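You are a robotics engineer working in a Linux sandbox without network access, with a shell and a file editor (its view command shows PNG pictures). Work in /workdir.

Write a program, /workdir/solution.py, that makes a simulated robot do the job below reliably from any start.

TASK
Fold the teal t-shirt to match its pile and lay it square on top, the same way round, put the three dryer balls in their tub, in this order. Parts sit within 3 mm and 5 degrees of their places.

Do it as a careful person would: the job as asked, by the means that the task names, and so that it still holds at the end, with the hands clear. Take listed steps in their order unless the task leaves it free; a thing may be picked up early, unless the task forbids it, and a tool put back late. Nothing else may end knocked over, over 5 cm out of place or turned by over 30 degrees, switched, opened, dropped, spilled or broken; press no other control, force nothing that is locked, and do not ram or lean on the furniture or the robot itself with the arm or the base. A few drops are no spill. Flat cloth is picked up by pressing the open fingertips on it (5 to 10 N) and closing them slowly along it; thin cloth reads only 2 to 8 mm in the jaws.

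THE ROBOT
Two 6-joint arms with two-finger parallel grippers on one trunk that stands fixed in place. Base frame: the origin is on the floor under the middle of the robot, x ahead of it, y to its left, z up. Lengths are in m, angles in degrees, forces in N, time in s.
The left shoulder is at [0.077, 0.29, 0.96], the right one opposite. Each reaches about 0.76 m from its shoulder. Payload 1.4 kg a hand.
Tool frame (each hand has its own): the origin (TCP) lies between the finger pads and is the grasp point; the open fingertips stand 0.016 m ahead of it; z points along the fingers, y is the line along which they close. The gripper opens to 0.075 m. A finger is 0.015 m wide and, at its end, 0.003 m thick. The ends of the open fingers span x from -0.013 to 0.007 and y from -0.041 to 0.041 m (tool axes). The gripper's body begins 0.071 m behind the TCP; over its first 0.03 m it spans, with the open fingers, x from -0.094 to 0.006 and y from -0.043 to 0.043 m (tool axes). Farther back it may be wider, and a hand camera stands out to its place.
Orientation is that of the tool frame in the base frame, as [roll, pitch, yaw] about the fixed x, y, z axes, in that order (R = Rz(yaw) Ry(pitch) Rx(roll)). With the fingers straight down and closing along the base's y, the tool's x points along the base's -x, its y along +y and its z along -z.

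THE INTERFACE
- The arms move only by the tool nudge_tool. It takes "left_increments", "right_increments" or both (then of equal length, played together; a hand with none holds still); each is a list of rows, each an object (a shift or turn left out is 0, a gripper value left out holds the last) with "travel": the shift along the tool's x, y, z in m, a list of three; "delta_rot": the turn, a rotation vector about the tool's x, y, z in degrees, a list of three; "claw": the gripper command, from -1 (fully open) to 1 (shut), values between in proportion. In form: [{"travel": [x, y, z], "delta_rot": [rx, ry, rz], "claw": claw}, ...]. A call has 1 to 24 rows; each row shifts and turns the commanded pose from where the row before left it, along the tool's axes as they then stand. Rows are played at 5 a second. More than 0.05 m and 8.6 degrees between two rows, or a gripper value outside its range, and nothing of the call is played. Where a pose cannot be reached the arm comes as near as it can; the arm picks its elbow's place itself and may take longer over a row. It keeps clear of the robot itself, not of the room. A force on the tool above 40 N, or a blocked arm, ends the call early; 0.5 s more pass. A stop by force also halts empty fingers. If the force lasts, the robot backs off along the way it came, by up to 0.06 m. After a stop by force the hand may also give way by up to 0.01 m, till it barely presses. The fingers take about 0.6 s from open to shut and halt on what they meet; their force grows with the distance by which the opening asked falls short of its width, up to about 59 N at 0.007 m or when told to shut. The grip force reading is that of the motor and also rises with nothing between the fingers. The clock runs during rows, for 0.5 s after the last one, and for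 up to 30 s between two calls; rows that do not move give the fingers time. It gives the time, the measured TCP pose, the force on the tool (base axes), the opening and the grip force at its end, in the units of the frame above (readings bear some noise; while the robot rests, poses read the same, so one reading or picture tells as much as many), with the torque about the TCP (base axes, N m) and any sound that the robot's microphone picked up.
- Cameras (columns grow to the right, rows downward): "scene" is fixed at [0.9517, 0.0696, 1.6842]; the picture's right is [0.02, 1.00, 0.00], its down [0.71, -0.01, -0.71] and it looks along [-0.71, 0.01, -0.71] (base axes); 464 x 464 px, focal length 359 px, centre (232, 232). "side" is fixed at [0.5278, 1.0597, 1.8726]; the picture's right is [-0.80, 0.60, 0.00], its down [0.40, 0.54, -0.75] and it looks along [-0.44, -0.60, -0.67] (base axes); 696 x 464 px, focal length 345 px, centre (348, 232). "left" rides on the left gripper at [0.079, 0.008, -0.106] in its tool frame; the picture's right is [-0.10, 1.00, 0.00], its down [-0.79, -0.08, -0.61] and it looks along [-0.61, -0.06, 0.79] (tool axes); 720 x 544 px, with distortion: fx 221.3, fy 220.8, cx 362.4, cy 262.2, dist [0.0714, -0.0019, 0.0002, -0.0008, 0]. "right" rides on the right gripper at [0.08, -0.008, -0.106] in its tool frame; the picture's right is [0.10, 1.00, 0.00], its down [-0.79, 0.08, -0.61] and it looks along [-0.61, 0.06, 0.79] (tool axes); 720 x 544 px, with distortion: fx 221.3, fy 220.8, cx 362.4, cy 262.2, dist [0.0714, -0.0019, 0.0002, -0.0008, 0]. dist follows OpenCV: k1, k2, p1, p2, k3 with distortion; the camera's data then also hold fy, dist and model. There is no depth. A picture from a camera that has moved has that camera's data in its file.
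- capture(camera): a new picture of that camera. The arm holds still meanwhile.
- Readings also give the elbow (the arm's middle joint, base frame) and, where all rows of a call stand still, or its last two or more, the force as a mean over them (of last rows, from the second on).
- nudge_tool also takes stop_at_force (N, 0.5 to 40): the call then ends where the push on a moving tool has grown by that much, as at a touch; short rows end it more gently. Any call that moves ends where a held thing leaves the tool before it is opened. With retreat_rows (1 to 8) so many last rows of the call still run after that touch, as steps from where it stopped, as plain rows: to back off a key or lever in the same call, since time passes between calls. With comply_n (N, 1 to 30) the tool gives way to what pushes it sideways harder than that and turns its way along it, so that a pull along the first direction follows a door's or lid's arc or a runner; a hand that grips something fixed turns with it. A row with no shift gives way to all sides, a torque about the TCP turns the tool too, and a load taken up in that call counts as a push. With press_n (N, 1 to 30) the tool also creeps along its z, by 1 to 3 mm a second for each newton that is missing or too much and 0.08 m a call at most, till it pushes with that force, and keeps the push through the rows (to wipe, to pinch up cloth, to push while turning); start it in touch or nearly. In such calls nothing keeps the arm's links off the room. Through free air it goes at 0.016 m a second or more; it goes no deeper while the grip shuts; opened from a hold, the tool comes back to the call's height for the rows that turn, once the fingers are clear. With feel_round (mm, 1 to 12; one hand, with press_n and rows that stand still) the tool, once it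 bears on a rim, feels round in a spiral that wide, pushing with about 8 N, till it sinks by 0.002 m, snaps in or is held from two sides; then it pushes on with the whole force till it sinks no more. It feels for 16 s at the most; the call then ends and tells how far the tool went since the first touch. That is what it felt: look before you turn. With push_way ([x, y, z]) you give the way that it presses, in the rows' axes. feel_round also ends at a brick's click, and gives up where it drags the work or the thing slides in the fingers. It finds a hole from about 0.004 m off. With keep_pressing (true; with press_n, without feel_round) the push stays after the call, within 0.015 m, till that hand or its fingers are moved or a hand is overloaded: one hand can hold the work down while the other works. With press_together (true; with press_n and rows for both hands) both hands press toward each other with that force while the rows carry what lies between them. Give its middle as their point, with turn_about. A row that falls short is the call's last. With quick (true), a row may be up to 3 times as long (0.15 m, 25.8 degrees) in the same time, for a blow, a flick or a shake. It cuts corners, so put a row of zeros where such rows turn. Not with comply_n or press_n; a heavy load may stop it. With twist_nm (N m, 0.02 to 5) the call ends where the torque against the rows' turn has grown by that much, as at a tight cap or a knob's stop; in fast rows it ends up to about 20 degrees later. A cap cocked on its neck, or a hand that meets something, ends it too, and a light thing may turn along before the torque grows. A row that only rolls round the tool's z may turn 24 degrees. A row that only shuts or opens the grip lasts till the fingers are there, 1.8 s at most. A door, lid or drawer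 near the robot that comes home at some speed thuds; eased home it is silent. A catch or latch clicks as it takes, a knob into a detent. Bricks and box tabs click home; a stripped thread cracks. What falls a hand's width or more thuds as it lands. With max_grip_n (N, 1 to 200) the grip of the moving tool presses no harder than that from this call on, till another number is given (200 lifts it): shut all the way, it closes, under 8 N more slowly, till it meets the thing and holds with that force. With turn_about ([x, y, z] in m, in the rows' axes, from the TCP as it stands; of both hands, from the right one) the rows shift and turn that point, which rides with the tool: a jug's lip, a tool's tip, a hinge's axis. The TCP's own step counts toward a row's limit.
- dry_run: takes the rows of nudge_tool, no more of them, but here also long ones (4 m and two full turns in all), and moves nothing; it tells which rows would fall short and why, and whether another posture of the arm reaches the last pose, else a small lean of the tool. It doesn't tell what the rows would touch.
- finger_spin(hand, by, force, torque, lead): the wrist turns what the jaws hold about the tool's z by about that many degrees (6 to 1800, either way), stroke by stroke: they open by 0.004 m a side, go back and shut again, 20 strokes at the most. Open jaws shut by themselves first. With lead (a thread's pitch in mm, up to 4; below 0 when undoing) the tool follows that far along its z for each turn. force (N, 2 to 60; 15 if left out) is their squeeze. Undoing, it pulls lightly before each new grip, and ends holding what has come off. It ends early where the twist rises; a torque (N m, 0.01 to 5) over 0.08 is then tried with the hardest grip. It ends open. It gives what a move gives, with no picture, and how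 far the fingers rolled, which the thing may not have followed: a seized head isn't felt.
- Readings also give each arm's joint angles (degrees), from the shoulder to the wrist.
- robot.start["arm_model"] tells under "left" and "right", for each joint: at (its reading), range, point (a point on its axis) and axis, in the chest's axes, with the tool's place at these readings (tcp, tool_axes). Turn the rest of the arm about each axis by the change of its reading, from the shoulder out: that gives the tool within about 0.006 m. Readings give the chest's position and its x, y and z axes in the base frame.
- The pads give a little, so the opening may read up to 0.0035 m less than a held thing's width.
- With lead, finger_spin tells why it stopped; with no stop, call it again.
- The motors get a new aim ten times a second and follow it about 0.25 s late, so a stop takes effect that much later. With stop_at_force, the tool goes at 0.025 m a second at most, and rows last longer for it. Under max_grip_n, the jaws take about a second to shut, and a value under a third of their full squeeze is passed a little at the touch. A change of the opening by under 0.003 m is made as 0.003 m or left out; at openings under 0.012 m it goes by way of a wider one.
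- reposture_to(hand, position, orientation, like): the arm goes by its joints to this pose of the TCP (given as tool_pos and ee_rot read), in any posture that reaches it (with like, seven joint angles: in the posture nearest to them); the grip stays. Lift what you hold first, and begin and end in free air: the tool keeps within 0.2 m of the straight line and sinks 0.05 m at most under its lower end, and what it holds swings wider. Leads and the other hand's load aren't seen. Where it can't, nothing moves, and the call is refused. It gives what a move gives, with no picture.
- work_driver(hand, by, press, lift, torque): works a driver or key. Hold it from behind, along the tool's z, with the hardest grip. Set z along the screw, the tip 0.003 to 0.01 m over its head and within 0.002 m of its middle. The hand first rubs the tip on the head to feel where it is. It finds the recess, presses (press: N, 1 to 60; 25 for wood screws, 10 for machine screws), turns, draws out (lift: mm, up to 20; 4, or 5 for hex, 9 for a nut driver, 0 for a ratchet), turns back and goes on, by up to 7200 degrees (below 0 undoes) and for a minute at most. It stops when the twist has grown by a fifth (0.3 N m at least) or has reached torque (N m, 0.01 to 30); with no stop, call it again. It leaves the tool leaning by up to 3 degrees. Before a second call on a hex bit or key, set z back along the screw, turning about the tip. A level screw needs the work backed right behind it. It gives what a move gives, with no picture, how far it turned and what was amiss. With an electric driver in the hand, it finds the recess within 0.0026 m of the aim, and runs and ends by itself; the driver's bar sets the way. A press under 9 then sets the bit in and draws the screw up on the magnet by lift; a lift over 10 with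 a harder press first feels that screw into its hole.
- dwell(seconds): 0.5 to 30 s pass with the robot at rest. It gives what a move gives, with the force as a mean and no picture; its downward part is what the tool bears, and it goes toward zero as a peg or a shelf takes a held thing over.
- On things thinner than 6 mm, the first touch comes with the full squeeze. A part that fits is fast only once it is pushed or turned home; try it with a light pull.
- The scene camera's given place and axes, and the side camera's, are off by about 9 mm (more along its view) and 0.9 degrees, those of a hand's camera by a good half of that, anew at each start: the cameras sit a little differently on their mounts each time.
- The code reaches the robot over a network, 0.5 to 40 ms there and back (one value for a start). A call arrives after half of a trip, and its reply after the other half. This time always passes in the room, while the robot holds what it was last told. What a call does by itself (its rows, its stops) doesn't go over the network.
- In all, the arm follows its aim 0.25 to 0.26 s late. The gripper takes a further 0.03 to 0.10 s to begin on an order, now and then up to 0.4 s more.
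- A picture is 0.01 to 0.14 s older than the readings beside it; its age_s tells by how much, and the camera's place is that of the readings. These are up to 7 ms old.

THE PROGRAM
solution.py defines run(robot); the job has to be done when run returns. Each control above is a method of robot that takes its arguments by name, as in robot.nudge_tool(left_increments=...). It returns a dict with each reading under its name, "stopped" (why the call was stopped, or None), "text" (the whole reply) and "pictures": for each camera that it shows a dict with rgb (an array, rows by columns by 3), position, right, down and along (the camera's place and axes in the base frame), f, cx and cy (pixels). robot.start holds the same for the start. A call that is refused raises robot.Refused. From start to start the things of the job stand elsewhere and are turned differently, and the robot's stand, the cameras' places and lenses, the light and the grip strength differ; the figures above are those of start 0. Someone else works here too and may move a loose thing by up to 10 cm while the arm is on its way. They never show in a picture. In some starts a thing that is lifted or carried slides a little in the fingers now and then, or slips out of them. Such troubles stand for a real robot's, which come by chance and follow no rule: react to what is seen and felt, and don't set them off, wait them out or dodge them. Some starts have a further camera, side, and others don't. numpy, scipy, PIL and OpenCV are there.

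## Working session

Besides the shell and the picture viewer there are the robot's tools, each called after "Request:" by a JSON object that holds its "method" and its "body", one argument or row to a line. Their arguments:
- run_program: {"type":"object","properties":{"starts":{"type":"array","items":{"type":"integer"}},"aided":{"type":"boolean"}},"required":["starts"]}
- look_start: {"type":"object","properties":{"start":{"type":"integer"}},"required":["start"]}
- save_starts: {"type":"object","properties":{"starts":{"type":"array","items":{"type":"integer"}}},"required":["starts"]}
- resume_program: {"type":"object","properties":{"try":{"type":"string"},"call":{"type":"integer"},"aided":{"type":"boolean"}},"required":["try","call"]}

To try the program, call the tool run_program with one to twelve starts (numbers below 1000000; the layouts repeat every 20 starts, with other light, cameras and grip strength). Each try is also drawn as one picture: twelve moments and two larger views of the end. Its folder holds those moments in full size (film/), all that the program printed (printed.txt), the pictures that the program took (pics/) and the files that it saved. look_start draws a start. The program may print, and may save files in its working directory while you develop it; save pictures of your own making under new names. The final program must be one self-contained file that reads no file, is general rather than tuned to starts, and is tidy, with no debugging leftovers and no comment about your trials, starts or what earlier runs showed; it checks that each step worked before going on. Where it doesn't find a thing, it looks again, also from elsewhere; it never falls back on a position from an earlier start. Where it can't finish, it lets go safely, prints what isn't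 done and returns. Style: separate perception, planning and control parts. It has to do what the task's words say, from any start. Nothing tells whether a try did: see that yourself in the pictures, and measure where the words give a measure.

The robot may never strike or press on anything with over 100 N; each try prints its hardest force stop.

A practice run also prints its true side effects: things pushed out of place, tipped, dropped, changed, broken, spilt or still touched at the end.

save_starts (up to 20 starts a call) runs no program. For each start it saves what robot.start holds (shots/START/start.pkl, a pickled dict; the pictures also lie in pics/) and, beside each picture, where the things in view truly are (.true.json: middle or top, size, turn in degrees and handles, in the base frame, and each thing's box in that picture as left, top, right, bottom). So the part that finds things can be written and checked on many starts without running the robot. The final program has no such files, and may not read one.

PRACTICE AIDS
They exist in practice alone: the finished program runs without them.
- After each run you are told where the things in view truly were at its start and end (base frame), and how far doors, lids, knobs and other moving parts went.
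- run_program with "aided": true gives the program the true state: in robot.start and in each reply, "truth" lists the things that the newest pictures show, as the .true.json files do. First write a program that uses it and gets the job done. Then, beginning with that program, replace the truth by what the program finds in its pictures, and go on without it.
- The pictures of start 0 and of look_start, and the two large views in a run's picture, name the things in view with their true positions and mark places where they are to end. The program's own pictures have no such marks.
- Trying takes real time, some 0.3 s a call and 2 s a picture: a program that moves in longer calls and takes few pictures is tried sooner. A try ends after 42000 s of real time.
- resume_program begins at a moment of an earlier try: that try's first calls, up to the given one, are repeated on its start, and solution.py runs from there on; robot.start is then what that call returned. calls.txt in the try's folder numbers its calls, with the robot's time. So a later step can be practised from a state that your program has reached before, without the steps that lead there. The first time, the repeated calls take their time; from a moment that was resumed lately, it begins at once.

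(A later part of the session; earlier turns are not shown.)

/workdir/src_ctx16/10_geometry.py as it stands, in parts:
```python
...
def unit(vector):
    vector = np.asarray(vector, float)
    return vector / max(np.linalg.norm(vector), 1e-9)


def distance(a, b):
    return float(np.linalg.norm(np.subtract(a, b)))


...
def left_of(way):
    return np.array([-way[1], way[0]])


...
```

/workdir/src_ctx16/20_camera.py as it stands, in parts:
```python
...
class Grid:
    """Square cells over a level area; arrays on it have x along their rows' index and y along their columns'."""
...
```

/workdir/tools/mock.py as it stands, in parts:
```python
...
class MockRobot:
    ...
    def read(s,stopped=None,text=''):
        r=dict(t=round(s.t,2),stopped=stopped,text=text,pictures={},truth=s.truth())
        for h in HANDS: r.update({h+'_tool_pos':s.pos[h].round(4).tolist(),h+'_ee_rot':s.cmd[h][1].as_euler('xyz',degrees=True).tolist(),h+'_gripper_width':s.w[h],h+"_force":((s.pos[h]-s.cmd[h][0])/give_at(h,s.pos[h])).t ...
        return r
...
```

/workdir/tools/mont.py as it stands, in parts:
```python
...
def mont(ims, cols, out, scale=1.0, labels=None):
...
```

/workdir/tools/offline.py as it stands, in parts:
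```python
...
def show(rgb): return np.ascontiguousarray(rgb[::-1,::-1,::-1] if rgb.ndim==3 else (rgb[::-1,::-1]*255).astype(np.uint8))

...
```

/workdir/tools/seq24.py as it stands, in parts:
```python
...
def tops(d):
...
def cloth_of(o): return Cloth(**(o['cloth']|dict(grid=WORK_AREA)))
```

```bash
cd /workdir && cat src/50_handling.py
```

```text
# ======================================================================================
# Control: looking about
# ======================================================================================

# Poses (place, lean) from which a hand's camera shows its side of the table: the usual two, then two more.
LOOKOUTS = {"left": [((0.42, 0.22, 1.07), 22), ((0.25, 0.22, 1.05), 13),
                     ((0.3, 0.02, 1.08), 20), ((0.3, 0.45, 1.08), 20)],
            "right": [((0.42, -0.25, 1.07), 22), ((0.26, -0.36, 1.07), 19),
                      ((0.3, -0.5, 1.08), 20), ((0.3, -0.15, 1.08), 20)]}
PARKING = {"left": ((0.3, 0.48, 1.05), 15), "right": LOOKOUTS["right"][1]}
FINGER_LENGTH, FOLDED_THICKNESS = 0.016, 0.016


class Scout:
    """Looks about, and keeps what is known of the table and of the things that stand on it."""

    def __init__(self, robot, arms):
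        self.arms, self.eyes = arms, Eyes(robot, arms)
        self.start_views = {hand: View(robot.start["pictures"][hand], arms.place(hand), arms.turn(hand),
                                       arms.opening(hand)) for hand in HANDS}
        self.table = self.pile = self.tub = None
        self.shirt = None  # the latest sighting, as long as no hand has gone for the shirt
        self.balls = []

    def go(self, hand, place, lean):
        """Take an empty hand up and to a pose high over the table."""
        arms = self.arms
        if self.table and arms.tip(hand)[2] < self.table.height + 0.1:
            arms.rise([hand], 0.11)
        if distance(arms.aim[hand][0], place) > 0.005:
            arms.swing_to(hand, place, attitude(0, lean), FULL_OPENING)

    def make_way(self, hand):
        """Park the other hand; this one first, if it is the farther over on the wrong side."""
        other = OTHER[hand]
        if self.arms.place(hand)[1] * SIDE[hand] > max(self.arms.place(other)[1] * SIDE[other], 0.1):
            self.go(hand, *PARKING[hand])
        self.go(other, *PARKING[other])

    def find(self, hand, finder):
        """What finder makes of a hand's views from its usual lookouts or, failing that, from more; else None."""
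        self.make_way(hand)
        views, found = [], None
        for lookout in LOOKOUTS[hand]:
            self.go(hand, *lookout)
            views.append(self.eyes.look(hand))
            found = finder(views) if len(views) > 1 else None
            if found:
                break
        return found or None

    def calibrate(self):
        views = {hand: [self.start_views[hand]] for hand in HANDS}
        for index in (0, 1):
            poses = {hand: LOOKOUTS[hand][index] for hand in HANDS}
            self.arms.move({hand: [(place, attitude(0, lean))] for hand, (place, lean) in poses.items()},
                           0.7, FULL_OPENING)
            for hand in HANDS:
                views[hand].append(self.eyes.shoot(hand))
        for hand in HANDS:
            self.eyes.calibrate(hand, views[hand])
        return views["left"][1:], views["right"][1:]

    def survey(self):
        """Put the cameras right, and find the table, the pile, the balls and the tub."""
        left, right = self.calibrate()
        height = find_table_height(left + right)
        table = find_table(left + right, height) or self.find("right", lambda views: find_table(left + views, height))
        pile = find_pile(right, height + 0.03) or self.find("right", lambda views: find_pile(views, height + 0.03))
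        if table is None or pile is None:
            raise Trouble("the table with the balls, or the pile, is not in sight")
        rgb, seen = from_above(left, WORK_AREA, height)
        bare = places_of(WORK_AREA, morph(WORK_AREA, is_wood(rgb) & seen, cv2.MORPH_ERODE, 0.07))
        spot = bare[np.linalg.norm(bare - (table.near + 0.18, table.left - 0.15), axis=1).argmin()]
        heights = self.feel_heights({"left": at(spot, height), "right": at(pile.middle, pile.height)})
        self.table = find_table(left + right + list(self.start_views.values()), heights["left"]) or table
        self.pile = find_pile(right, heights["right"]) or pile
        self.balls, self.tub = find_balls(right, self.table.height + BALL_HEIGHT), find_tub(right, self.table)

    def feel_heights(self, places):
        """Lower the fingers onto surfaces that are about at these places; gives the surfaces' heights."""
        arms, heights = self.arms, {}
        arms.move({hand: [(place + (0, 0, 0.12), attitude(bearing(hand, place), 8)), place + (0, 0, 0.04)]
                   for hand, place in places.items()}, (0.5, 0.15), opening=0.02, rest=1)
        sag = {hand: arms.lag(hand)[2] for hand in places}
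        for _ in range(12):
            arms.move({hand: [arms.aim[hand][0] - (0, 0, 0.007)] for hand in places if hand not in heights}, 0.035)
            heights.update({hand: arms.place(hand)[2] - FINGER_LENGTH for hand in places
                            if hand not in heights and arms.lag(hand)[2] - sag[hand] > 0.007})
            if len(heights) == len(places):
                break
        arms.rise(places, 0.12)
        if len(heights) < len(places):
            raise Trouble("there is no surface where one was seen")
        return heights

    def shirt_in(self, views, thickness=0.004):
        """The largest teal thing on the table to the left of the pile; None if there is none."""
        beside_pile = WORK_AREA.points(0)[..., 1] > self.pile.corners(0.03)[:, 1].max()
        cloths = find_cloths(views, self.table.height + thickness, within=self.table.cells(WORK_AREA) & beside_pile,
                             near=self.table.near)
        return cloths[0] if cloths else None

    def sight_shirt(self, thickness=0.004):
        self.shirt = self.shirt or self.find("left", lambda views: self.shirt_in(views, thickness))
        return self.shirt

    def look_at_shirt(self, thickness=0.004):
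        if self.sight_shirt(thickness) is None:
            raise Trouble("the shirt is not in sight")
        return self.shirt

    def look_at_pile(self):
        pile = self.find("right", lambda views: find_pile(views, self.pile.height))
        if pile is None:
            raise Trouble("the pile is not in sight")
        self.pile = pile
        return pile

    def look_at_stack(self):
        """The pile with the shirt on it."""
        def finder(views):
            return [cloth for cloth in find_cloths(views, self.pile.height + FOLDED_THICKNESS)
                    if self.pile.outside(cloth.places).min() < -0.05]

        stacks = self.find("right", finder)
        if stacks is None:
            raise Trouble("the pile is not in sight")
        return stacks[0]

    def close_up(self, view, cloth, place, reach):
        """The part of a sighting that lies around a place, as a closer view shows it; None if it does not."""
        grid = Grid(place - reach, place + reach)
        within = cloth.grid.value(cloth.seen, grid.points(0))
        return next(iter(find_cloths([view], cloth.height, grid, 0.0005, within, self.table.near)), None)

    def shift_at(self, view, cloth, grip):
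        """How far from its place in a sighting a grip shows in a closer view."""
        close = self.close_up(view, cloth, grip.edge, 0.12)
        if close is not None:
            side = None if grip.sideward is None else find_side(close, grip.edge, grip.inward, grip.sideward)
            known = 0.0 if side is None else min(side - CORNER_ROOM, 0.02) * grip.sideward
            around = np.linalg.norm(close.grid.points(0)[..., :2] - grip.edge - known, axis=-1) < 0.065
            shift, misfit = find_shift(cloth, close, around, 0.024, known)
            if misfit < 0.22:
                return shift if side is None else known + grip.inward * (shift @ grip.inward)
        raise Trouble("the shirt is no longer where it was seen")

    def floor_at(self, place):
        return self.pile.height if self.pile.outside(place) < 0.03 else self.table.height

    def obstacles(self):
        return ball_spheres(self.balls) + (rim_spheres(self.tub) if self.tub else [])


# ======================================================================================
# Control: handling cloth
# ======================================================================================

HOVER, PRESS_FORCE = 0.07, 8.0
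TENSION = 0.005  # by which the hands are told farther apart than the taut cloth lets them go
HANGING_SIDE = 0.325  # left of the board, where both hands reach high
LAY_OVERHANG = 0.025  # by which the edge of a laid shirt comes to lie beyond the fingertips


class Handler:
    """The ways in which the hands take, carry and lay cloth."""

    def __init__(self, arms, scout):
        self.arms, self.scout = arms, scout
        self.holding, self.pressing = set(), False

    def holds(self, hand):
        return self.arms.opening(hand) > LEAST_HOLD

    def headings(self):
        return {hand: self.arms.heading(hand) for hand in self.holding}

    def span(self):
        return distance(self.arms.tip("left")[:2], self.arms.tip("right")[:2])

    def over(self, grip, turn, height):
        """The TCP's place when the fingertips stand this high over a grip."""
        middle = grip.middle(self.scout.table, turn)
        return at(middle, self.scout.floor_at(middle) + height) - fingertip_offset(turn.as_matrix())

    def choose_grip(self, hand, grips, others=()):
        """The first of these grips that a hand can get at from where it is, and its attitude there; else None."""
        obstacles = self.scout.obstacles() + list(others)
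        if OTHER[hand] in self.holding:
            obstacles += hand_body(*self.arms.aim[OTHER[hand]])
        for grip in grips:
            middle = grip.middle(self.scout.table)
            floor = self.scout.floor_at(middle)
            for turn in rank_attitudes(hand, at(middle, floor), floor, obstacles, heading_of(grip.inward), grip.like,
                                       most_lean=PINCH_LEAN):
                if self.arms.can_go({hand: [(self.over(grip, turn, height), turn) for height in (0.15, HOVER, -0.03)]}):
                    return grip, turn
        return None

    def approach(self, choices):
        """Bring each hand over the first of its grips that it can get at; gives these grips and the attitudes."""
        grips, turns, bodies, self.scout.shirt = {}, {}, [], None
        for hand in choices:
            if OTHER[hand] not in self.holding | set(grips):
                self.scout.make_way(hand)
            grip, turn = grips[hand], turns[hand] = self.choose_grip(hand, choices[hand], bodies) or (None, None)
            if grip is None:
                raise OutOfReach(f"the {hand} hand cannot get at the shirt")
            path = [(self.over(grip, turn, height), turn) for height in (0.15, HOVER)]
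            self.arms.move({hand: path}, (0.6, 0.3), grip.opening)
            bodies = hand_body(self.over(grip, turn, 0), turn)
        return grips, turns

    def press(self, poses):
        """Bring the open fingertips down to poses on a surface, and press them on it."""
        arms = self.arms
        resting = {hand: arms.push(hand) for hand in poses}
        depths = {hand: max(PRESS_FORCE * give_at(hand, place) - 0.004, 0.003) for hand, (place, _) in poses.items()}
        arms.move({hand: [(place + (0, 0, 0.018), turn), place - (0, 0, 0.003),
                          place - (0, 0, depths[hand]) - creep_at(hand, place)]
                   for hand, (place, turn) in poses.items()}, (0.14, 0.036, 0.075))
        for _ in range(2):
            missing = {hand: PRESS_FORCE - arms.push(hand) + resting[hand] for hand in poses}
            paths = {hand: [arms.aim[hand][0] - (0, 0, min(missing[hand] * give_at(hand, place), 0.014))]
                     for hand, (place, _) in poses.items() if missing[hand] > 2}
            if paths:
                arms.move(paths, 0.075)

    def pinch(self, choices, cloth):
        """Take the cloth with each hand at one of its grips; gives the places of this sighting that they hold."""
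        arms, (grips, turns) = self.arms, self.approach(choices)
        shifts, amiss = {}, list(grips)
        for last in (False, False, True):
            for hand in amiss:
                view = self.scout.eyes.look(hand)
                shifts[hand] = self.scout.shift_at(view, cloth, grips[hand])
                turns[hand] = levelled(turns[hand], view.turn)
            shifts = keep_apart(grips, shifts, amiss)
            shifted = {hand: replace(grips[hand], edge=grips[hand].edge + shifts[hand]) for hand in amiss}
            self.press({hand: (self.over(shifted[hand], turns[hand], 0), turns[hand]) for hand in amiss})
            self.holding, self.pressing = self.holding | set(amiss), True
            arms.grip(amiss, 0.0)
            amiss = [hand for hand in amiss if arms.opening(hand) <= (LEAST_HOLD if last else grips[hand].thickness)]
            if not amiss:
                return {hand: arms.tip(hand)[:2] - shifts[hand] for hand in grips}
            self.holding -= set(amiss)
            arms.move({hand: [arms.place(hand) + (0, 0, 0.008)] for hand in amiss}, 0.2)
            arms.grip(amiss, grips[amiss[0]].opening)
            arms.move({hand: [self.over(grips[hand], turns[hand], HOVER)] for hand in amiss}, 0.2)
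            grips.update({hand: replace(grips[hand], bite=grips[hand].bite + 0.007) for hand in amiss})
        raise Trouble(f"the {amiss[0]} hand gets no cloth between its fingers")

    def draw(self, place, way, length):
        """Press the left hand's open fingertips on the cloth at a place, and draw the cloth along the table."""
        arms = self.arms
        grip = Grip(place, left_of(way), bite=PINCH_OPENING / 2)
        turn = self.approach({"left": [grip]})[1]["left"]
        self.press({"left": (self.over(grip, turn, 0), turn)})
        arms.move({"left": [arms.aim["left"][0] + at(length * way, 0)]}, 0.05)
        arms.move({"left": [arms.place("left") + (0, 0, height) for height in (0.02, 0.12)]}, (0.15, 0.4))

    def carry(self, routes, speeds, headings, lean=0.0, right_sways=0.0):
        """Take the holding hands along the first route that they can go: stations of their fingertips' places."""
        scout, arms = self.scout, self.arms
        for stations in routes:
            try:
                paths = {hand: [carry_pose(hand, station[hand], headings[hand], lean, sway * (hand == "right"),
                                           scout.floor_at(station[hand]), scout.obstacles())
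                                for station, sway in zip(stations, np.broadcast_to(right_sways, len(stations)))]
                         for hand in stations[0]}
            except Trouble:
                continue
            paces = list(np.broadcast_to(speeds, len(stations)))
            if self.pressing:
                paths = {hand: [arms.place(hand) + (0, 0, 0.005)] + path for hand, path in paths.items()}
                paces.insert(0, 0.2)
            if arms.can_go(paths):
                self.pressing = False
                arms.move(paths, paces)
                if not all(self.holds(hand) for hand in self.holding):
                    raise Trouble("the shirt has slipped out of a hand")
                return stations
        raise Trouble("the hands cannot carry the shirt that way")

    def let_go(self, hands=HANDS):
        """Open the holding hands and lift them clear; leaning fingers are first drawn back out of the cloth."""
        arms, hands = self.arms, [hand for hand in hands if hand in self.holding]
        self.holding, self.pressing = self.holding - set(hands), False
        if hands:
            with suppress(Trouble):
                arms.grip(hands, 0.03)
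                if min(arms.turn(hand).apply([0, 0, -1])[2] for hand in hands) < np.cos(np.radians(20)):
                    arms.move({hand: [arms.aim[hand][0] + arms.turn(hand).apply([0, 0, -0.04])] for hand in hands}, 0.2)
            arms.rise(hands, 0.13)

    def put_down(self):
        """Lower whatever the hands still hold onto the free part of the table, and let go."""
        arms, table, self.scout.shirt = self.arms, self.scout.table, None
        with suppress(Trouble):
            for hand in [hand for hand in self.holding if not self.holds(hand)]:
                self.holding.remove(hand)
                self.scout.go(hand, *PARKING[hand])
            tips = {hand: arms.tip(hand) for hand in self.holding}
            middle = np.mean(list(tips.values()) or [at(table.board, 0)], axis=0)
            if middle[2] > table.height + 0.12:
                spot = np.array([table.near + 0.17, table.right + (0.28 if "left" in tips else 0.19)])
                highs = table.height + np.array([0.55, 0.45, 0.35]) if middle[1] < table.right + 0.12 else [middle[2]]
                self.carry(([{hand: place + tip - middle for hand, tip in tips.items()}
                             for place in (at(middle, high), at(spot, high), at(spot, table.height + 0.09))]
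                            for high in highs), 0.3, self.headings())
        self.let_go()

    def trail_out(self):
        """Hang the shirt from the left hand and draw it out along the table, its lowest tip trailing last."""
        table, start = self.scout.table, self.arms.tip("left")
        first = np.array([table.near + 0.12, table.right + 0.02])
        last = np.array([table.near + 0.19, table.left - 0.06])
        path = [at((start[:2] + first) / 2, table.height + 0.45), at(first, table.height + 0.6),
                at(last - (0, 0.04), table.height + 0.06), at(last, table.height + 0.02)]
        self.carry([[{"left": place} for place in path]], (0.45, 0.45, 0.3, 0.15), self.headings())

    def draw_taut(self, middle, way, span, widest, step, headings, lean=0.0, skew=0.0):
        """Draw the hands apart, about a middle and square to a way, until the cloth is taut; gives their span."""
        while span < widest:
            span += step
            self.carry([[pair_places(middle[:2], span, way, middle[2], skew)]], 0.1, headings, lean)
            if span - self.span() > 0.014:
                return self.span()
        return span

    def take_end(self, cloth, box, pinch):
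        """Lift the near end of a narrow shirt a little, taut between the hands; gives their hold."""
        grips, way = end_grips(cloth, box, pinch), box.way * np.sign(box.way[0])
        held, tips = self.pinch(grips, cloth), {hand: self.arms.tip(hand)[:2] for hand in HANDS}
        crept = {hand: (held[hand] - grips[hand][0].edge) @ left_of(way) * left_of(way) for hand in HANDS}
        left, right = (tips[hand] - crept[hand] for hand in HANDS)
        middle, span = (left + right) / 2, (left - right) @ left_of(way)
        skew = (grips["left"][0].edge - grips["right"][0].edge) @ way
        span = self.draw_taut(at(middle, self.scout.table.height + 0.045), way, span - 0.004, span + 0.03, 0.012,
                              self.headings(), END_LEAN, skew)
        return EndHold(middle, np.mean([box.local(place)[0] for place in held.values()]), span + TENSION, skew)

    def hang(self, laying):
        """Lift the shirt clear with both hands and draw it taut; gives the hands' span and their headings."""
        table, arms, span = self.scout.table, self.arms, self.span()
        swing = 90 - heading_of(arms.tip("left") - arms.tip("right"))
        headings = {hand: heading + swing for hand, heading in self.headings().items()}
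        middle = np.array([table.near + 0.14, table.right + max(laying.side, HANGING_SIDE),
                           table.height + laying.depth + 0.06])
        self.carry([[{hand: arms.tip(hand) + (0, 0, 0.09) for hand in HANDS}]], 0.2, self.headings())
        self.carry([[pair_places(middle[:2], span, AHEAD, middle[2])]], 0.4, headings)
        return self.draw_taut(middle, AHEAD, span, laying.widest, 0.02, headings), headings

    def lay_out(self, laying):
        """Hang the shirt from both hands, then lay it on the table by drawing it away from the robot."""
        (span, headings), table, depth = self.hang(laying), self.scout.table, laying.depth

        def station(ahead, side, height):
            return pair_places(np.array([table.near + ahead, table.right + side]), span, AHEAD, table.height + height)

        starts = (-0.035, -0.025, -0.015, 0.0, 0.03)
        first = self.carry(([station(start, max(laying.side, HANGING_SIDE), depth + 0.04)] for start in starts),
                           0.15, headings)[0]
        start = first["left"][0] - table.near
        last = self.carry(([station(start + laying.slide, side, depth - 0.04), station(end - 0.04, side, 0.07),
                            station(end, side, 0.02)]
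                           for side in laying.side + np.array([0, 0.012, 0.025, 0.05])
                           for end in laying.end - np.array([0, 0.015, 0.03])),
                          (0.2, 0.24, 0.12), headings)[-1]
        self.let_go()
        return Lay((last["left"] + last["right"])[:2] / 2 + LAY_OVERHANG * AHEAD, span, -AHEAD, laying.held)
```

```bash
cd /workdir && cat tools/ed.py tools/seq24.py tools/stacks24.py && grep -n "out of reach" tools/*.py | head; grep -rn -i "20:14\|until .*UTC" runs/*/printed.txt runs/*/calls.txt 2>/dev/null | head
```

```text
def sub(path, old, new, count=1):
    path='/workdir/'+path; t=open(path).read(); assert old in t, (path, old[:60]); open(path,'w').write(t.replace(old,new,count))
def cut(path, start, end, new):
    path='/workdir/'+path; t=open(path).read(); i=t.index(start); j=t.index(end,i) if end else len(t); open(path,'w').write(t[:i]+new+t[j:])
G,K,S,T,M,P,C,H,J=['src/'+n+'.py' for n in '10_geometry 20_camera 22_scene 24_shirt 30_motion 32_plans 40_control 50_handling 60_job'.split()]
exec(open('/workdir/tools/replay.py').read())
def tops(d):
    f='/tmp/tops_'+os.path.basename(d)+'.pkl'
    if os.path.exists(f): return pickle.load(open(f,'rb'))
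    R=Replay(d); out=[]; g=Grid((0.16,-0.12),(0.78,0.62),0.002)
    for a,b in R.lookouts('left'):
        V=[R.view(a),R.view(b)]; step=[s for t,s in R.steps if t<=a['t']][-1]; h=R.seen_height-0.004+(0.008 if step=='stack' else 0)
        C=find_cloths(V,h,within=(WORK_AREA.points(0)[...,1]>-0.22)&(WORK_AREA.points(0)[...,0]>0.175),near=0.22)
        out.append(dict(t=a['t'],step=step,im=from_above(V,g,h)[0],cloth=vars(C[0]) | dict(grid=None) if C else None))
    pickle.dump(out,open(f,'wb')); return out
def cloth_of(o): return Cloth(**(o['cloth']|dict(grid=WORK_AREA)))
exec(open('/workdir/tools/replay.py').read())
ims=[];labs=[]
for d in sys.argv[2:]:
    R=Replay(d); L=R.lookouts('right'); got=[float(l.split()[-5]) for l in open(d+'/printed.txt') if 'stands out' in l]; k=0
    for (t0,s0),(t1,s1) in zip(R.steps,R.steps[1:]):
        if s0=='stack' and s1=='check stack':
            A=[q for q in L if q[0]['t']>t0][0]; B=[q for q in L if q[0]['t']>t1][0]; VA=[R.view(p) for p in A]; VB=[R.view(p) for p in B]
            h=R.seen_height+0.037; pile=find_pile(VA,h)
            st=[c for c in find_cloths(VB,h+FOLDED_THICKNESS) if pile.outside(c.places).min()<-0.05][0]; o=overhangs(st,pile)
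            print(d[-3:],round(t0),'table',round(R.seen_height,3),'pile',pile.middle,round(heading_of(pile.way)),round(pile.length,3),round(pile.width,3),'near,right,far,left',(o.ravel()*1000).round(),'printed',got[k]); k+=1
            g=Grid(pile.middle-0.17,pile.middle+0.17,0.001)
            for V,hh,c in ((VA,h,None),(VB,h+FOLDED_THICKNESS,st)):
                im=from_above(V,g,hh)[0].copy()
                cv2.polylines(im,[np.round((pile.corners(PILE_BULGE)-g.low)/g.step)[:,::-1].astype(np.int32)],True,(255,0,0),1)
                ims.append(show(im)); labs.append(f'{d[-3:]} {t0:.0f}')
pickle.dump((ims,labs),open('/tmp/st.pkl','wb'))
mont(ims[1::2],5,sys.argv[1],1.0,labs[1::2])
tools/drift.py:14:                if R and (e['stopped'] or 'out of reach' in e['text']): cmd[h]=[np.array(e[h+'_tool_pos']),Rotation.from_euler('xyz',e[h+'_ee_rot'],degrees=True)]
tools/mock.py:133:                if reach_margin(h,p,R.as_matrix())<-2.5: s.say(f'{h} out of reach {p.round(2)}'); s.run_for(0.5); return s.read(None,'out of reach')
```

```bash
cd /workdir && cat src/22_scene.py && cat src/10_geometry.py | head -40
```

```text
# ======================================================================================
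# Perception: the table and the things on it
# ======================================================================================

WORK_AREA = Grid((0.12, -0.7), (0.9, 0.7))
BALL_RADIUS = 0.0245
BALL_HEIGHT, RIM_HEIGHT = 0.033, 0.049  # of the balls' middles and of the tub's rim, over the table


@dataclass
class Box:
    """A level rectangle: its middle, the way of its length, length, width and height above the floor."""
    middle: np.ndarray
    way: np.ndarray
    length: float
    width: float
    height: float

    def place(self, along, across):
        return self.middle + along * self.way + across * left_of(self.way)

    def local(self, places):
        return (np.asarray(places)[..., :2] - self.middle) @ np.column_stack([self.way, left_of(self.way)])

    def corners(self, margin=0.0):
        return np.array([self.place(a * (self.length / 2 + margin), b * (self.width / 2 + margin))
                         for a, b in ((-1, -1), (-1, 1), (1, 1), (1, -1))])

    def outside(self, places):
        """How far outside the rectangle places are; below 0 inside."""
        return (np.abs(self.local(places)) - (self.length / 2, self.width / 2)).max(-1)


@dataclass
class Table:
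    """The top's height, its near and left edges, where its free part ends on the right, and the board there."""
    height: float
    near: float
    left: float
    right: float
    board: np.ndarray

    def cells(self, grid):
        places = grid.points(0)
        return (places[..., 0] > self.near - 0.045) & (places[..., 1] < self.left + 0.004)


@dataclass
class Cloth:
    """A teal thing from above: the cells that it covers, those of its white print, those in sight, its height."""
    grid: Grid
    mask: np.ndarray
    printed: np.ndarray = None
    seen: np.ndarray = None
    height: float = 0.0

    @property
    def places(self):
        return places_of(self.grid, self.mask)

    @property
    def area(self):
        return self.mask.sum() * self.grid.step ** 2

    @property
    def rim(self):
        contours = cv2.findContours(self.mask.astype(np.uint8), cv2.RETR_EXTERNAL, cv2.CHAIN_APPROX_NONE)[0]
        return self.grid.place(max(contours, key=len)[:, 0, ::-1])

    @property
    def shows_print(self):
        return self.printed.sum() * self.grid.step ** 2 > 0.0012

    def match(self, box):
        """The share of their joint area that both the cloth and the rectangle cover."""
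        shape = self.grid.paint(box.corners())
        return (self.mask & shape).sum() / (self.mask | shape).sum()


def blobs(grid, mask, least_area):
    """The connected parts of a mask, largest first."""
    _, labels, stats, _ = cv2.connectedComponentsWithStats(mask.astype(np.uint8))
    order = 1 + np.argsort(-stats[1:, cv2.CC_STAT_AREA])
    return [labels == index for index in order if stats[index, cv2.CC_STAT_AREA] * grid.step ** 2 > least_area]


def morph(grid, mask, operation, radius):
    return cv2.morphologyEx(mask.astype(np.uint8), operation, grid.disc(radius)) > 0


def places_of(grid, mask):
    return grid.place(np.argwhere(mask))


def hull_of(grid, mask):
    return grid.paint(cv2.convexHull(places_of(grid, mask).astype(np.float32))[:, 0])


def from_above(views, grid, height):
    """The views blended into one picture of a level plane, the steepest counting most; and the cells in sight."""
    points = grid.points(height)
    total, weights = np.zeros(points.shape), np.zeros(grid.shape)
    for view in views:
        rgb, shown = view.sample(points)
        steepness = (view.position[2] - height) / np.linalg.norm(points - view.position, axis=-1)
        weight = steepness ** 12 * np.minimum(ndimage.distance_transform_edt(shown) * grid.step, 0.03)
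        total += rgb * weight[..., None]
        weights += weight
    return (total / np.maximum(weights, 1e-30)[..., None]).astype(np.uint8), weights > 0


def find_height(views, grid, heights, test):
    """The height at which the views agree best about what passes a colour test."""
    def discord(height):
        samples = [view.sample(grid.points(height)) for view in views]
        shown = np.sum([shown for _, shown in samples], axis=0)
        passed = np.sum([test(rgb) & shown for rgb, shown in samples], axis=0)
        return (passed * (shown - passed)).sum() / max((passed * (shown - 1)).sum(), 1) if (passed > 1).any() else 1.0

    return float(min(heights, key=discord))


def box_along(places, way, height, trim=0.015):
    """The rectangle that places fill, its length along way; small bumps on its sides are left out."""
    axes = np.column_stack([way, left_of(way)])
    low, high = np.quantile(places @ axes, [trim, 1 - trim], axis=0)
    return Box(axes @ (low + high) / 2, np.asarray(way, float), *((high - low) / (1 - 2 * trim)), height)


def box_around(places, toward, height):
    """The smallest such rectangle whose length lies about along toward."""
    boxes = [box_along(places[::3], way_of(heading_of(toward) + turn), height) for turn in np.arange(-45.0, 45.0)]
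    return min(boxes, key=lambda box: box.length * box.width)


def find_table_height(views):
    coarse = Grid((0.15, -0.7), (0.9, 0.7), 0.006)
    height = find_height(views, coarse, np.arange(0.6, 0.9, 0.02), is_wood)
    return find_height(views, coarse, height + np.arange(-0.02, 0.021, 0.004), is_wood)


def find_table(views, height):
    """The table's free part, which ends on the right at the board with the balls; None if it is not in sight."""
    grid = WORK_AREA
    rgb, seen = from_above(views, grid, height)
    bare = seen & (is_wood(rgb) | is_teal(rgb))
    parts = blobs(grid, morph(grid, morph(grid, bare, cv2.MORPH_CLOSE, 0.004), cv2.MORPH_OPEN, 0.006), 0.2)
    if not parts:
        return None
    top = parts[0]
    near = grid.low[0] + grid.step * np.quantile(top.argmax(0)[top.any(0)], 0.2)
    rows = top[grid.cell([near + 0.1, 0])[0]:grid.cell([near + 0.5, 0])[0]]
    left = grid.low[1] + grid.step * np.median(rows.shape[1] - 1 - rows[:, ::-1].argmax(1))
    things = blobs(grid, morph(grid, seen & ~top, cv2.MORPH_OPEN, 0.02), 0.01)
    boards = [thing for thing in things if (thing & is_purple(rgb)).sum() * grid.step ** 2 > BALL_RADIUS ** 2]
    if not boards:
        return None
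    board = places_of(grid, boards[0])
    return Table(height, near, left, float(np.quantile(board[:, 1], 0.99)), board.mean(0))


def find_cloths(views, height, grid=WORK_AREA, least_area=0.008, within=True, near=0.0):
    """The teal things within the given cells, largest first. What is white short of near is the floor."""
    rgb, seen = from_above(views, grid, height)
    seen = seen & within
    dyed = morph(grid, morph(grid, is_teal(rgb) & seen, cv2.MORPH_CLOSE, 0.002), cv2.MORPH_OPEN, 0.002)
    white = morph(grid, is_white(rgb) & seen, cv2.MORPH_OPEN, 0.004)
    patches = blobs(grid, white, 0.00015)
    printed = np.zeros(grid.shape, bool)
    for patch in patches:
        rim = morph(grid, patch, cv2.MORPH_DILATE, 0.008) & ~morph(grid, patch, cv2.MORPH_DILATE, 0.004) & seen
        on_table = places_of(grid, patch)[:, 0].mean() > near + 0.01
        if on_table and rim.any() and dyed[rim].mean() > 0.4 and patch.sum() * grid.step ** 2 < 0.012:
            printed |= patch
    joined = dyed | morph(grid, dyed | printed, cv2.MORPH_CLOSE, 0.006) & morph(grid, printed, cv2.MORPH_DILATE, 0.008)
    return [Cloth(grid, ndimage.binary_fill_holes(part), printed & part, seen, height)
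            for part in blobs(grid, joined, least_area)]


def find_pile(views, height):
    """The top of the pile, its length pointing from the printed fold to the collar; None if it is not in sight."""
    for cloth in find_cloths(views, height):
        if cloth.shows_print:
            box = box_around(cloth.places, cloth.places.mean(0) - places_of(cloth.grid, cloth.printed).mean(0), height)
            if cloth.match(box) > 0.88 and box.middle[1] < 0:
                return box
    return None


def find_tub(views, table):
    """The rim of the square white tub; None if it is not in sight. Its near side blends with the wall below it."""
    grid, height = WORK_AREA, table.height + RIM_HEIGHT
    rgb, seen = from_above(views, grid, height)
    rgb = cv2.GaussianBlur(rgb, (0, 0), 1.5)
    wood = blobs(grid, morph(grid, is_wood(rgb) & seen, cv2.MORPH_OPEN, 0.006), 0.02)
    if not wood:
        return None
    red, blue = chroma(rgb)
    white = (red > -0.12) & (red < 0.3) & (blue > -0.095) & (rgb[..., 1] > 30)
    white &= seen & hull_of(grid, np.any(wood, axis=0))
    solid = morph(grid, ndimage.binary_fill_holes(white), cv2.MORPH_OPEN, 0.036)
    for part in blobs(grid, solid, 0.008):
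        places = places_of(grid, morph(grid, part, cv2.MORPH_DILATE, 0.008) & white)
        rim = box_along(places[places[:, 0] > places[:, 0].max() - 0.09], np.array([1.0, 0.0]), height)
        if 0.11 < rim.width < 0.17 and distance(rim.middle, table.board) < 0.25:
            return Box(rim.place((rim.length - rim.width) / 2, 0), rim.way, rim.width, rim.width, height)
    return None


def find_balls(views, height, grid=WORK_AREA):
    """Middles of the purple balls, taken to lie at this height."""
    rgb, seen = from_above(views, grid, height)
    depth = ndimage.distance_transform_edt(morph(grid, is_purple(rgb) & seen, cv2.MORPH_CLOSE, 0.004)) * grid.step
    depth = cv2.GaussianBlur(depth, (0, 0), 0.003 / grid.step)
    balls = []
    while depth.max() > 0.4 * BALL_RADIUS and len(balls) < 6:
        peak = grid.place(np.unravel_index(depth.argmax(), depth.shape))
        apart = np.linalg.norm(grid.points(height)[..., :2] - peak, axis=-1)
        core = depth * (apart < 0.6 * BALL_RADIUS) > 0.7 * depth.max()
        balls.append(at(places_of(grid, core).mean(0), height))
        depth[apart < 1.5 * BALL_RADIUS] = 0
    return balls
"""Fold the teal t-shirt, lay it on its pile, then put the three dryer balls in their tub."""
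from contextlib import suppress
from dataclasses import dataclass, replace

import cv2
import numpy as np
from scipy import ndimage
from scipy.optimize import least_squares
from scipy.spatial.transform import Rotation, Slerp

HANDS = ("left", "right")
OTHER = {"left": "right", "right": "left"}
AHEAD = np.array([1.0, 0.0])


class Trouble(Exception):
    """A step did not come off."""


class OutOfReach(Trouble):
    """A hand cannot get at what it is to take."""


SETBACKS = (Trouble, IndexError, ValueError)  # the last two come of measuring an outline that lacks the part looked for


# ======================================================================================
# Geometry
# ======================================================================================

def unit(vector):
    vector = np.asarray(vector, float)
    return vector / max(np.linalg.norm(vector), 1e-9)


def distance(a, b):
    return float(np.linalg.norm(np.subtract(a, b)))


def heading_of(vector):
```

```bash
cd /workdir && cat > /tmp/cuff.py <<'EOF'
exec(open('/workdir/tools/seq24.py').read())
def find_notch(cloth):
    rim = cloth.rim
    cells = np.round((rim - cloth.grid.low) / cloth.grid.step).astype(np.int32)
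    hull = np.sort(cv2.convexHull(cells, returnPoints=False)[:, 0])
    best = (0, None, None, None)
    for a, b in zip(hull, np.roll(hull, -1)):
        idx = np.arange(a, b + (len(rim) if b <= a else 0)) % len(rim)
        depth = np.abs((rim[idx] - rim[a]) @ left_of(unit(rim[b] - rim[a])))
        if depth.max() > best[0]:
            best = (depth.max(), rim[idx[depth.argmax()]], rim[a], rim[b])
    return best
ims=[];labs=[]
g=Grid((0.16,-0.12),(0.78,0.62),0.002)
import glob
for d in sorted(glob.glob('runs/024_start*')):
    lines=open(d+'/printed.txt').read().splitlines()
    times=[float(lines[i-1].split()[0]) for i,l in enumerate(lines) if 'does not come open' in l and lines[i-1].split()[0].isdigit()]
    if not times: continue
    T=tops(d)
    for t in times:
        o=[o for o in T if o['t']>=t-1][0]
        if o['cloth'] is None: continue
        c=cloth_of(o); dep,pit,a,b=find_notch(c)
        im=o['im'].copy()
        for p,col in ((pit,(255,0,0)),(min((a,b),key=lambda q:distance(q,pit)),(255,255,0))):
            cv2.circle(im,tuple(np.round((p-g.low)/g.step)[::-1].astype(int).tolist()),4,col,-1)
        ims.append(show(im)); labs.append(f"{d[-3:]} {t:.0f} d={dep:.3f} {min(distance(a,pit),distance(b,pit)):.2f}")
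print(labs)
mont(ims,4,'/workdir/view/cuff.png',1.0,labs)
EOF
timeout 250 python /tmp/cuff.py; cat runs/024_start144/printed.txt | head -70
```

```text
['136 451 d=0.067 0.12', '139 100 d=0.063 0.11', '139 168 d=0.051 0.08', '144 298 d=0.054 0.08', '144 395 d=0.046 0.06', '144 490 d=0.030 0.04', '144 576 d=0.043 0.09', '144 766 d=0.030 0.14', '144 856 d=0.061 0.08', '145 105 d=0.027 0.05', '147 351 d=0.059 0.07', '147 518 d=0.024 0.04']
  14 s  open up
  71 s  spread out
 103 s  spread out
 132 s  measure
 137 s  fold sides
 197 s  draw clear
starting over: the sides did not fold straight
 209 s  open up
 266 s  spread out
 298 s  spread out
starting over: the shirt does not come open
 304 s  open up
 357 s  spread out
 395 s  spread out
starting over: the shirt does not come open
 401 s  open up
 454 s  spread out
 490 s  spread out
starting over: the shirt does not come open
 497 s  open up
 546 s  spread out
 576 s  spread out
starting over: the shirt does not come open
 582 s  open up
 632 s  spread out
 668 s  spread out
 703 s  spread out
 733 s  measure
 739 s  spread out
 766 s  spread out
starting over: the shirt does not come open
 772 s  open up
 823 s  spread out
 856 s  spread out
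starting over: the shirt does not come open
Not done: the shirt does not lie neatly on its pile
```

View /workdir/view/cuff.png

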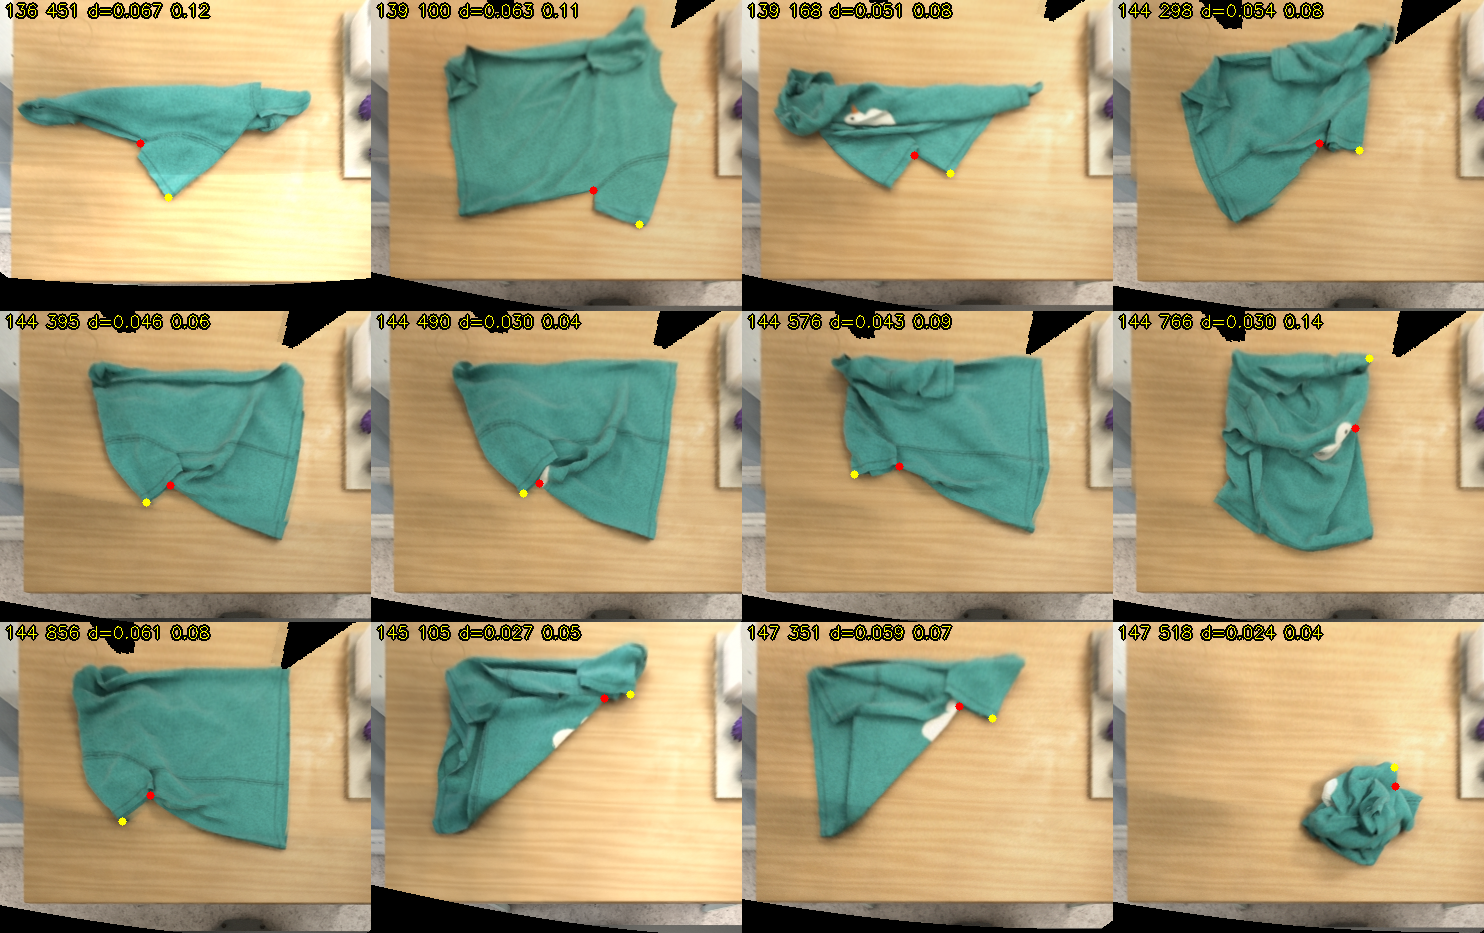

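```bash
cd /workdir && for d in runs/024_start*; do echo "== $d"; grep -v "^ *[0-9]* s  \(spread out\|measure\|draw clear\|fold across\)" $d/printed.txt | tr '\n' ';' | sed 's/  */ /g' | cut -c1-900; echo; done; sed -n 120,140p tools/mock.py
```

```text
== runs/024_start136
 12 s open up; 144 s fold sides; 241 s stack; 286 s check stack;the shirt stands out up to 0.023 m beyond the pile; 292 s fetch;starting over: the shirt had to be fetched back; 317 s open up;starting over: the shirt would come to lie front up; 414 s open up;starting over: the shirt does not come open; 456 s open up;starting over: the shirt would come to lie front up; 529 s open up; 634 s fold sides; 725 s stack; 762 s check stack;the shirt stands out up to 0.024 m beyond the pile;Not done: the shirt does not lie neatly on its pile;

== runs/024_start137
 14 s open up; 144 s fold sides; 236 s stack; 278 s check stack;the shirt stands out up to 0.016 m beyond the pile;Done: the shirt lies on its pile and the balls are in their tub.;

== runs/024_start138
 13 s open up; 134 s fold sides; 223 s stack; 261 s check stack;the shirt stands out up to 0.030 m beyond the pile; 268 s fetch;starting over: the shirt had to be fetched back; 296 s open up;trouble: the hands cannot carry the shirt that way; 352 s open up;trouble: the hands cannot carry the shirt that way; 407 s open up;trouble: the hands cannot carry the shirt that way;starting over: the step does not come off; 463 s open up;trouble: the hands cannot carry the shirt that way; 530 s open up;trouble: the hands cannot carry the shirt that way; 594 s open up;trouble: the hands cannot carry the shirt that way;starting over: the step does not come off; 648 s open up;trouble: the hands cannot carry the shirt that way; 706 s open up;trouble: the hands cannot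 carry the shirt that way; 761 s open up;trouble: the hands cannot carry the shirt that way;starting over: the step does not come off; 816

== runs/024_start139
 14 s open up;starting over: the shirt does not come open; 109 s open up;starting over: the shirt does not come open; 173 s open up;trouble: the shirt has slipped out of a hand; 189 s open up;starting over: the shirt would come to lie front up; 287 s open up; 388 s fold sides; 471 s stack; 514 s check stack;the shirt stands out up to 0.023 m beyond the pile; 520 s fetch;starting over: the shirt had to be fetched back; 550 s open up;trouble: the left hand gets no cloth between its fingers; 579 s open up; 704 s fold sides; 807 s stack; 848 s check stack;the shirt stands out up to 0.012 m beyond the pile;Done: the shirt lies on its pile and the balls are in their tub.;

== runs/024_start140
 14 s open up; 138 s fold sides; 223 s stack; 265 s check stack;the shirt stands out up to 0.019 m beyond the pile; 271 s fetch;starting over: the shirt had to be fetched back; 295 s open up;starting over: the shirt would come to lie front up; 389 s open up; 494 s fold sides; 583 s stack; 620 s check stack;the shirt stands out up to 0.021 m beyond the pile;trouble with a ball: the ball is not between the fingers;trouble with a ball: the ball is not between the fingers;Not done: the shirt does not lie neatly on its pile;

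== runs/024_start141
 14 s open up; 140 s fold sides; 227 s stack; 268 s check stack;the shirt stands out up to 0.017 m beyond the pile;trouble with a ball: a ball is no longer where it was seen;Done: the shirt lies on its pile and the balls are in their tub.;

== runs/024_start142
 13 s open up; 168 s fold sides; 265 s stack; 313 s check stack;the shirt stands out up to 0.026 m beyond the pile; 319 s fetch;starting over: the shirt had to be fetched back; 343 s open up;trouble: the hands cannot carry the shirt that way; 399 s open up;trouble: the shirt has slipped out of a hand; 470 s open up;trouble: the right hand gets no cloth between its fingers;trouble: the right hand gets no cloth between its fingers;trouble: the right hand gets no cloth between its fingers;starting over: the step does not come off; 650 s open up; 805 s fold sides;trouble with a ball: a ball is no longer where it was seen;Not done: the shirt does not lie neatly on its pile;

== runs/024_start143
 14 s open up; 140 s fold sides; 217 s stack; 253 s check stack;the shirt stands out up to 0.021 m beyond the pile; 259 s fetch;starting over: the shirt had to be fetched back; 284 s open up;starting over: the shirt would come to lie front up; 376 s open up; 485 s fold sides; 587 s stack; 632 s check stack;the shirt stands out up to 0.017 m beyond the pile;Done: the shirt lies on its pile and the balls are in their tub.;

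== runs/024_start144
 14 s open up; 137 s fold sides;starting over: the sides did not fold straight; 209 s open up;starting over: the shirt does not come open; 304 s open up;starting over: the shirt does not come open; 401 s open up;starting over: the shirt does not come open; 497 s open up;starting over: the shirt does not come open; 582 s open up;starting over: the shirt does not come open; 772 s open up;starting over: the shirt does not come open;Not done: the shirt does not lie neatly on its pile;

== runs/024_start145
 13 s open up;starting over: the shirt does not come open; 111 s open up;starting over: the shirt would come to lie front up; 198 s open up; 297 s fold sides; 374 s stack; 413 s check stack;the shirt stands out up to 0.015 m beyond the pile;Done: the shirt lies on its pile and the balls are in their tub.;

== runs/024_start146
 13 s open up; 136 s fold sides; 217 s stack; 257 s check stack;the shirt stands out up to 0.016 m beyond the pile;Done: the shirt lies on its pile and the balls are in their tub.;

== runs/024_start147
 12 s open up; 134 s fold sides;starting over: the sides did not fold straight; 261 s open up;starting over: the shirt does not come open; 357 s open up;trouble: stopped in row 1 (right hand): the held thing left the tool; the commanded pose is now the measured one; 405 s open up;trouble: the shirt has slipped out of a hand;starting over: the shirt does not come open; 523 s open up;trouble: the left hand gets no cloth between its fingers; 548 s open up;starting over: the shirt would come to lie front up; 642 s open up; 781 s fold sides;trouble: the shirt no longer lies flat;Not done: the shirt does not lie neatly on its pile;

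                if distance(b,s.pos[h])<0.018 and want<0.045: s.held[h]=i; s.w[h]=0.0485
            got=np.flatnonzero((abs(a)<old/2+0.004)&(side<0.0125)&(d[:,2]>-0.005)&(d[:,2]<0.06))
            if want<0.004 and len(got):
                c.pins[h]=got; c.factor(); s.w[h]=0.004; s.drag={**getattr(s,'drag',{}),h:c.x[got].mean(0)}; return True
    def nudge_tool(s,left_increments=None,right_increments=None,quick=False,**o):
        rows={h:r for h,r in zip(HANDS,(left_increments,right_increments)) if r}; n={len(r) for r in rows.values()}; s.calls+=1
        if len(n)!=1 or not 1<=max(n)<=24: raise s.Refused('row count')
        for r in sum(rows.values(),[]):
            if np.linalg.norm(r.get('travel',0))>0.05*(3 if quick else 1) or np.linalg.norm(r.get('delta_rot',0))>8.6*(3 if quick else 1) or abs(r.get('claw',0))>1: raise s.Refused(f'row too long {r}')
        for i in range(max(n)):
            before={h:s.tip(h) for h in HANDS}; secs=0.2
            for h in rows:
                r=rows[h][i]; p,R=s.cmd[h]; p=p+R.apply(r.get('travel',[0,0,0])); R=R*Rotation.from_rotvec(r.get('delta_rot',[0,0,0]),degrees=True)
                if reach_margin(h,p,R.as_matrix())<-2.5: s.say(f'{h} out of reach {p.round(2)}'); s.run_for(0.5); return s.read(None,'out of reach')
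                s.cmd[h]=[p,R]
                if 'claw' in r:
                    if s.jaw(h,r['claw']): before[h]=s.drag[h]
                    if 'travel' not in r: secs=1.8 if r['claw']>0.9 else 0.8
            s.run_for(secs,before)
            if s.slips and s.awake>s.slips[0] and s.cloth.pins and min(s.pos[h][2] for h in s.cloth.pins)>0.8:
                s.slips.pop(0); h=s.rng.choice(list(s.cloth.pins)); del s.cloth.pins[h]; s.cloth.factor(); s.w[h]=0.0; s.say('SLIP '+h)
```

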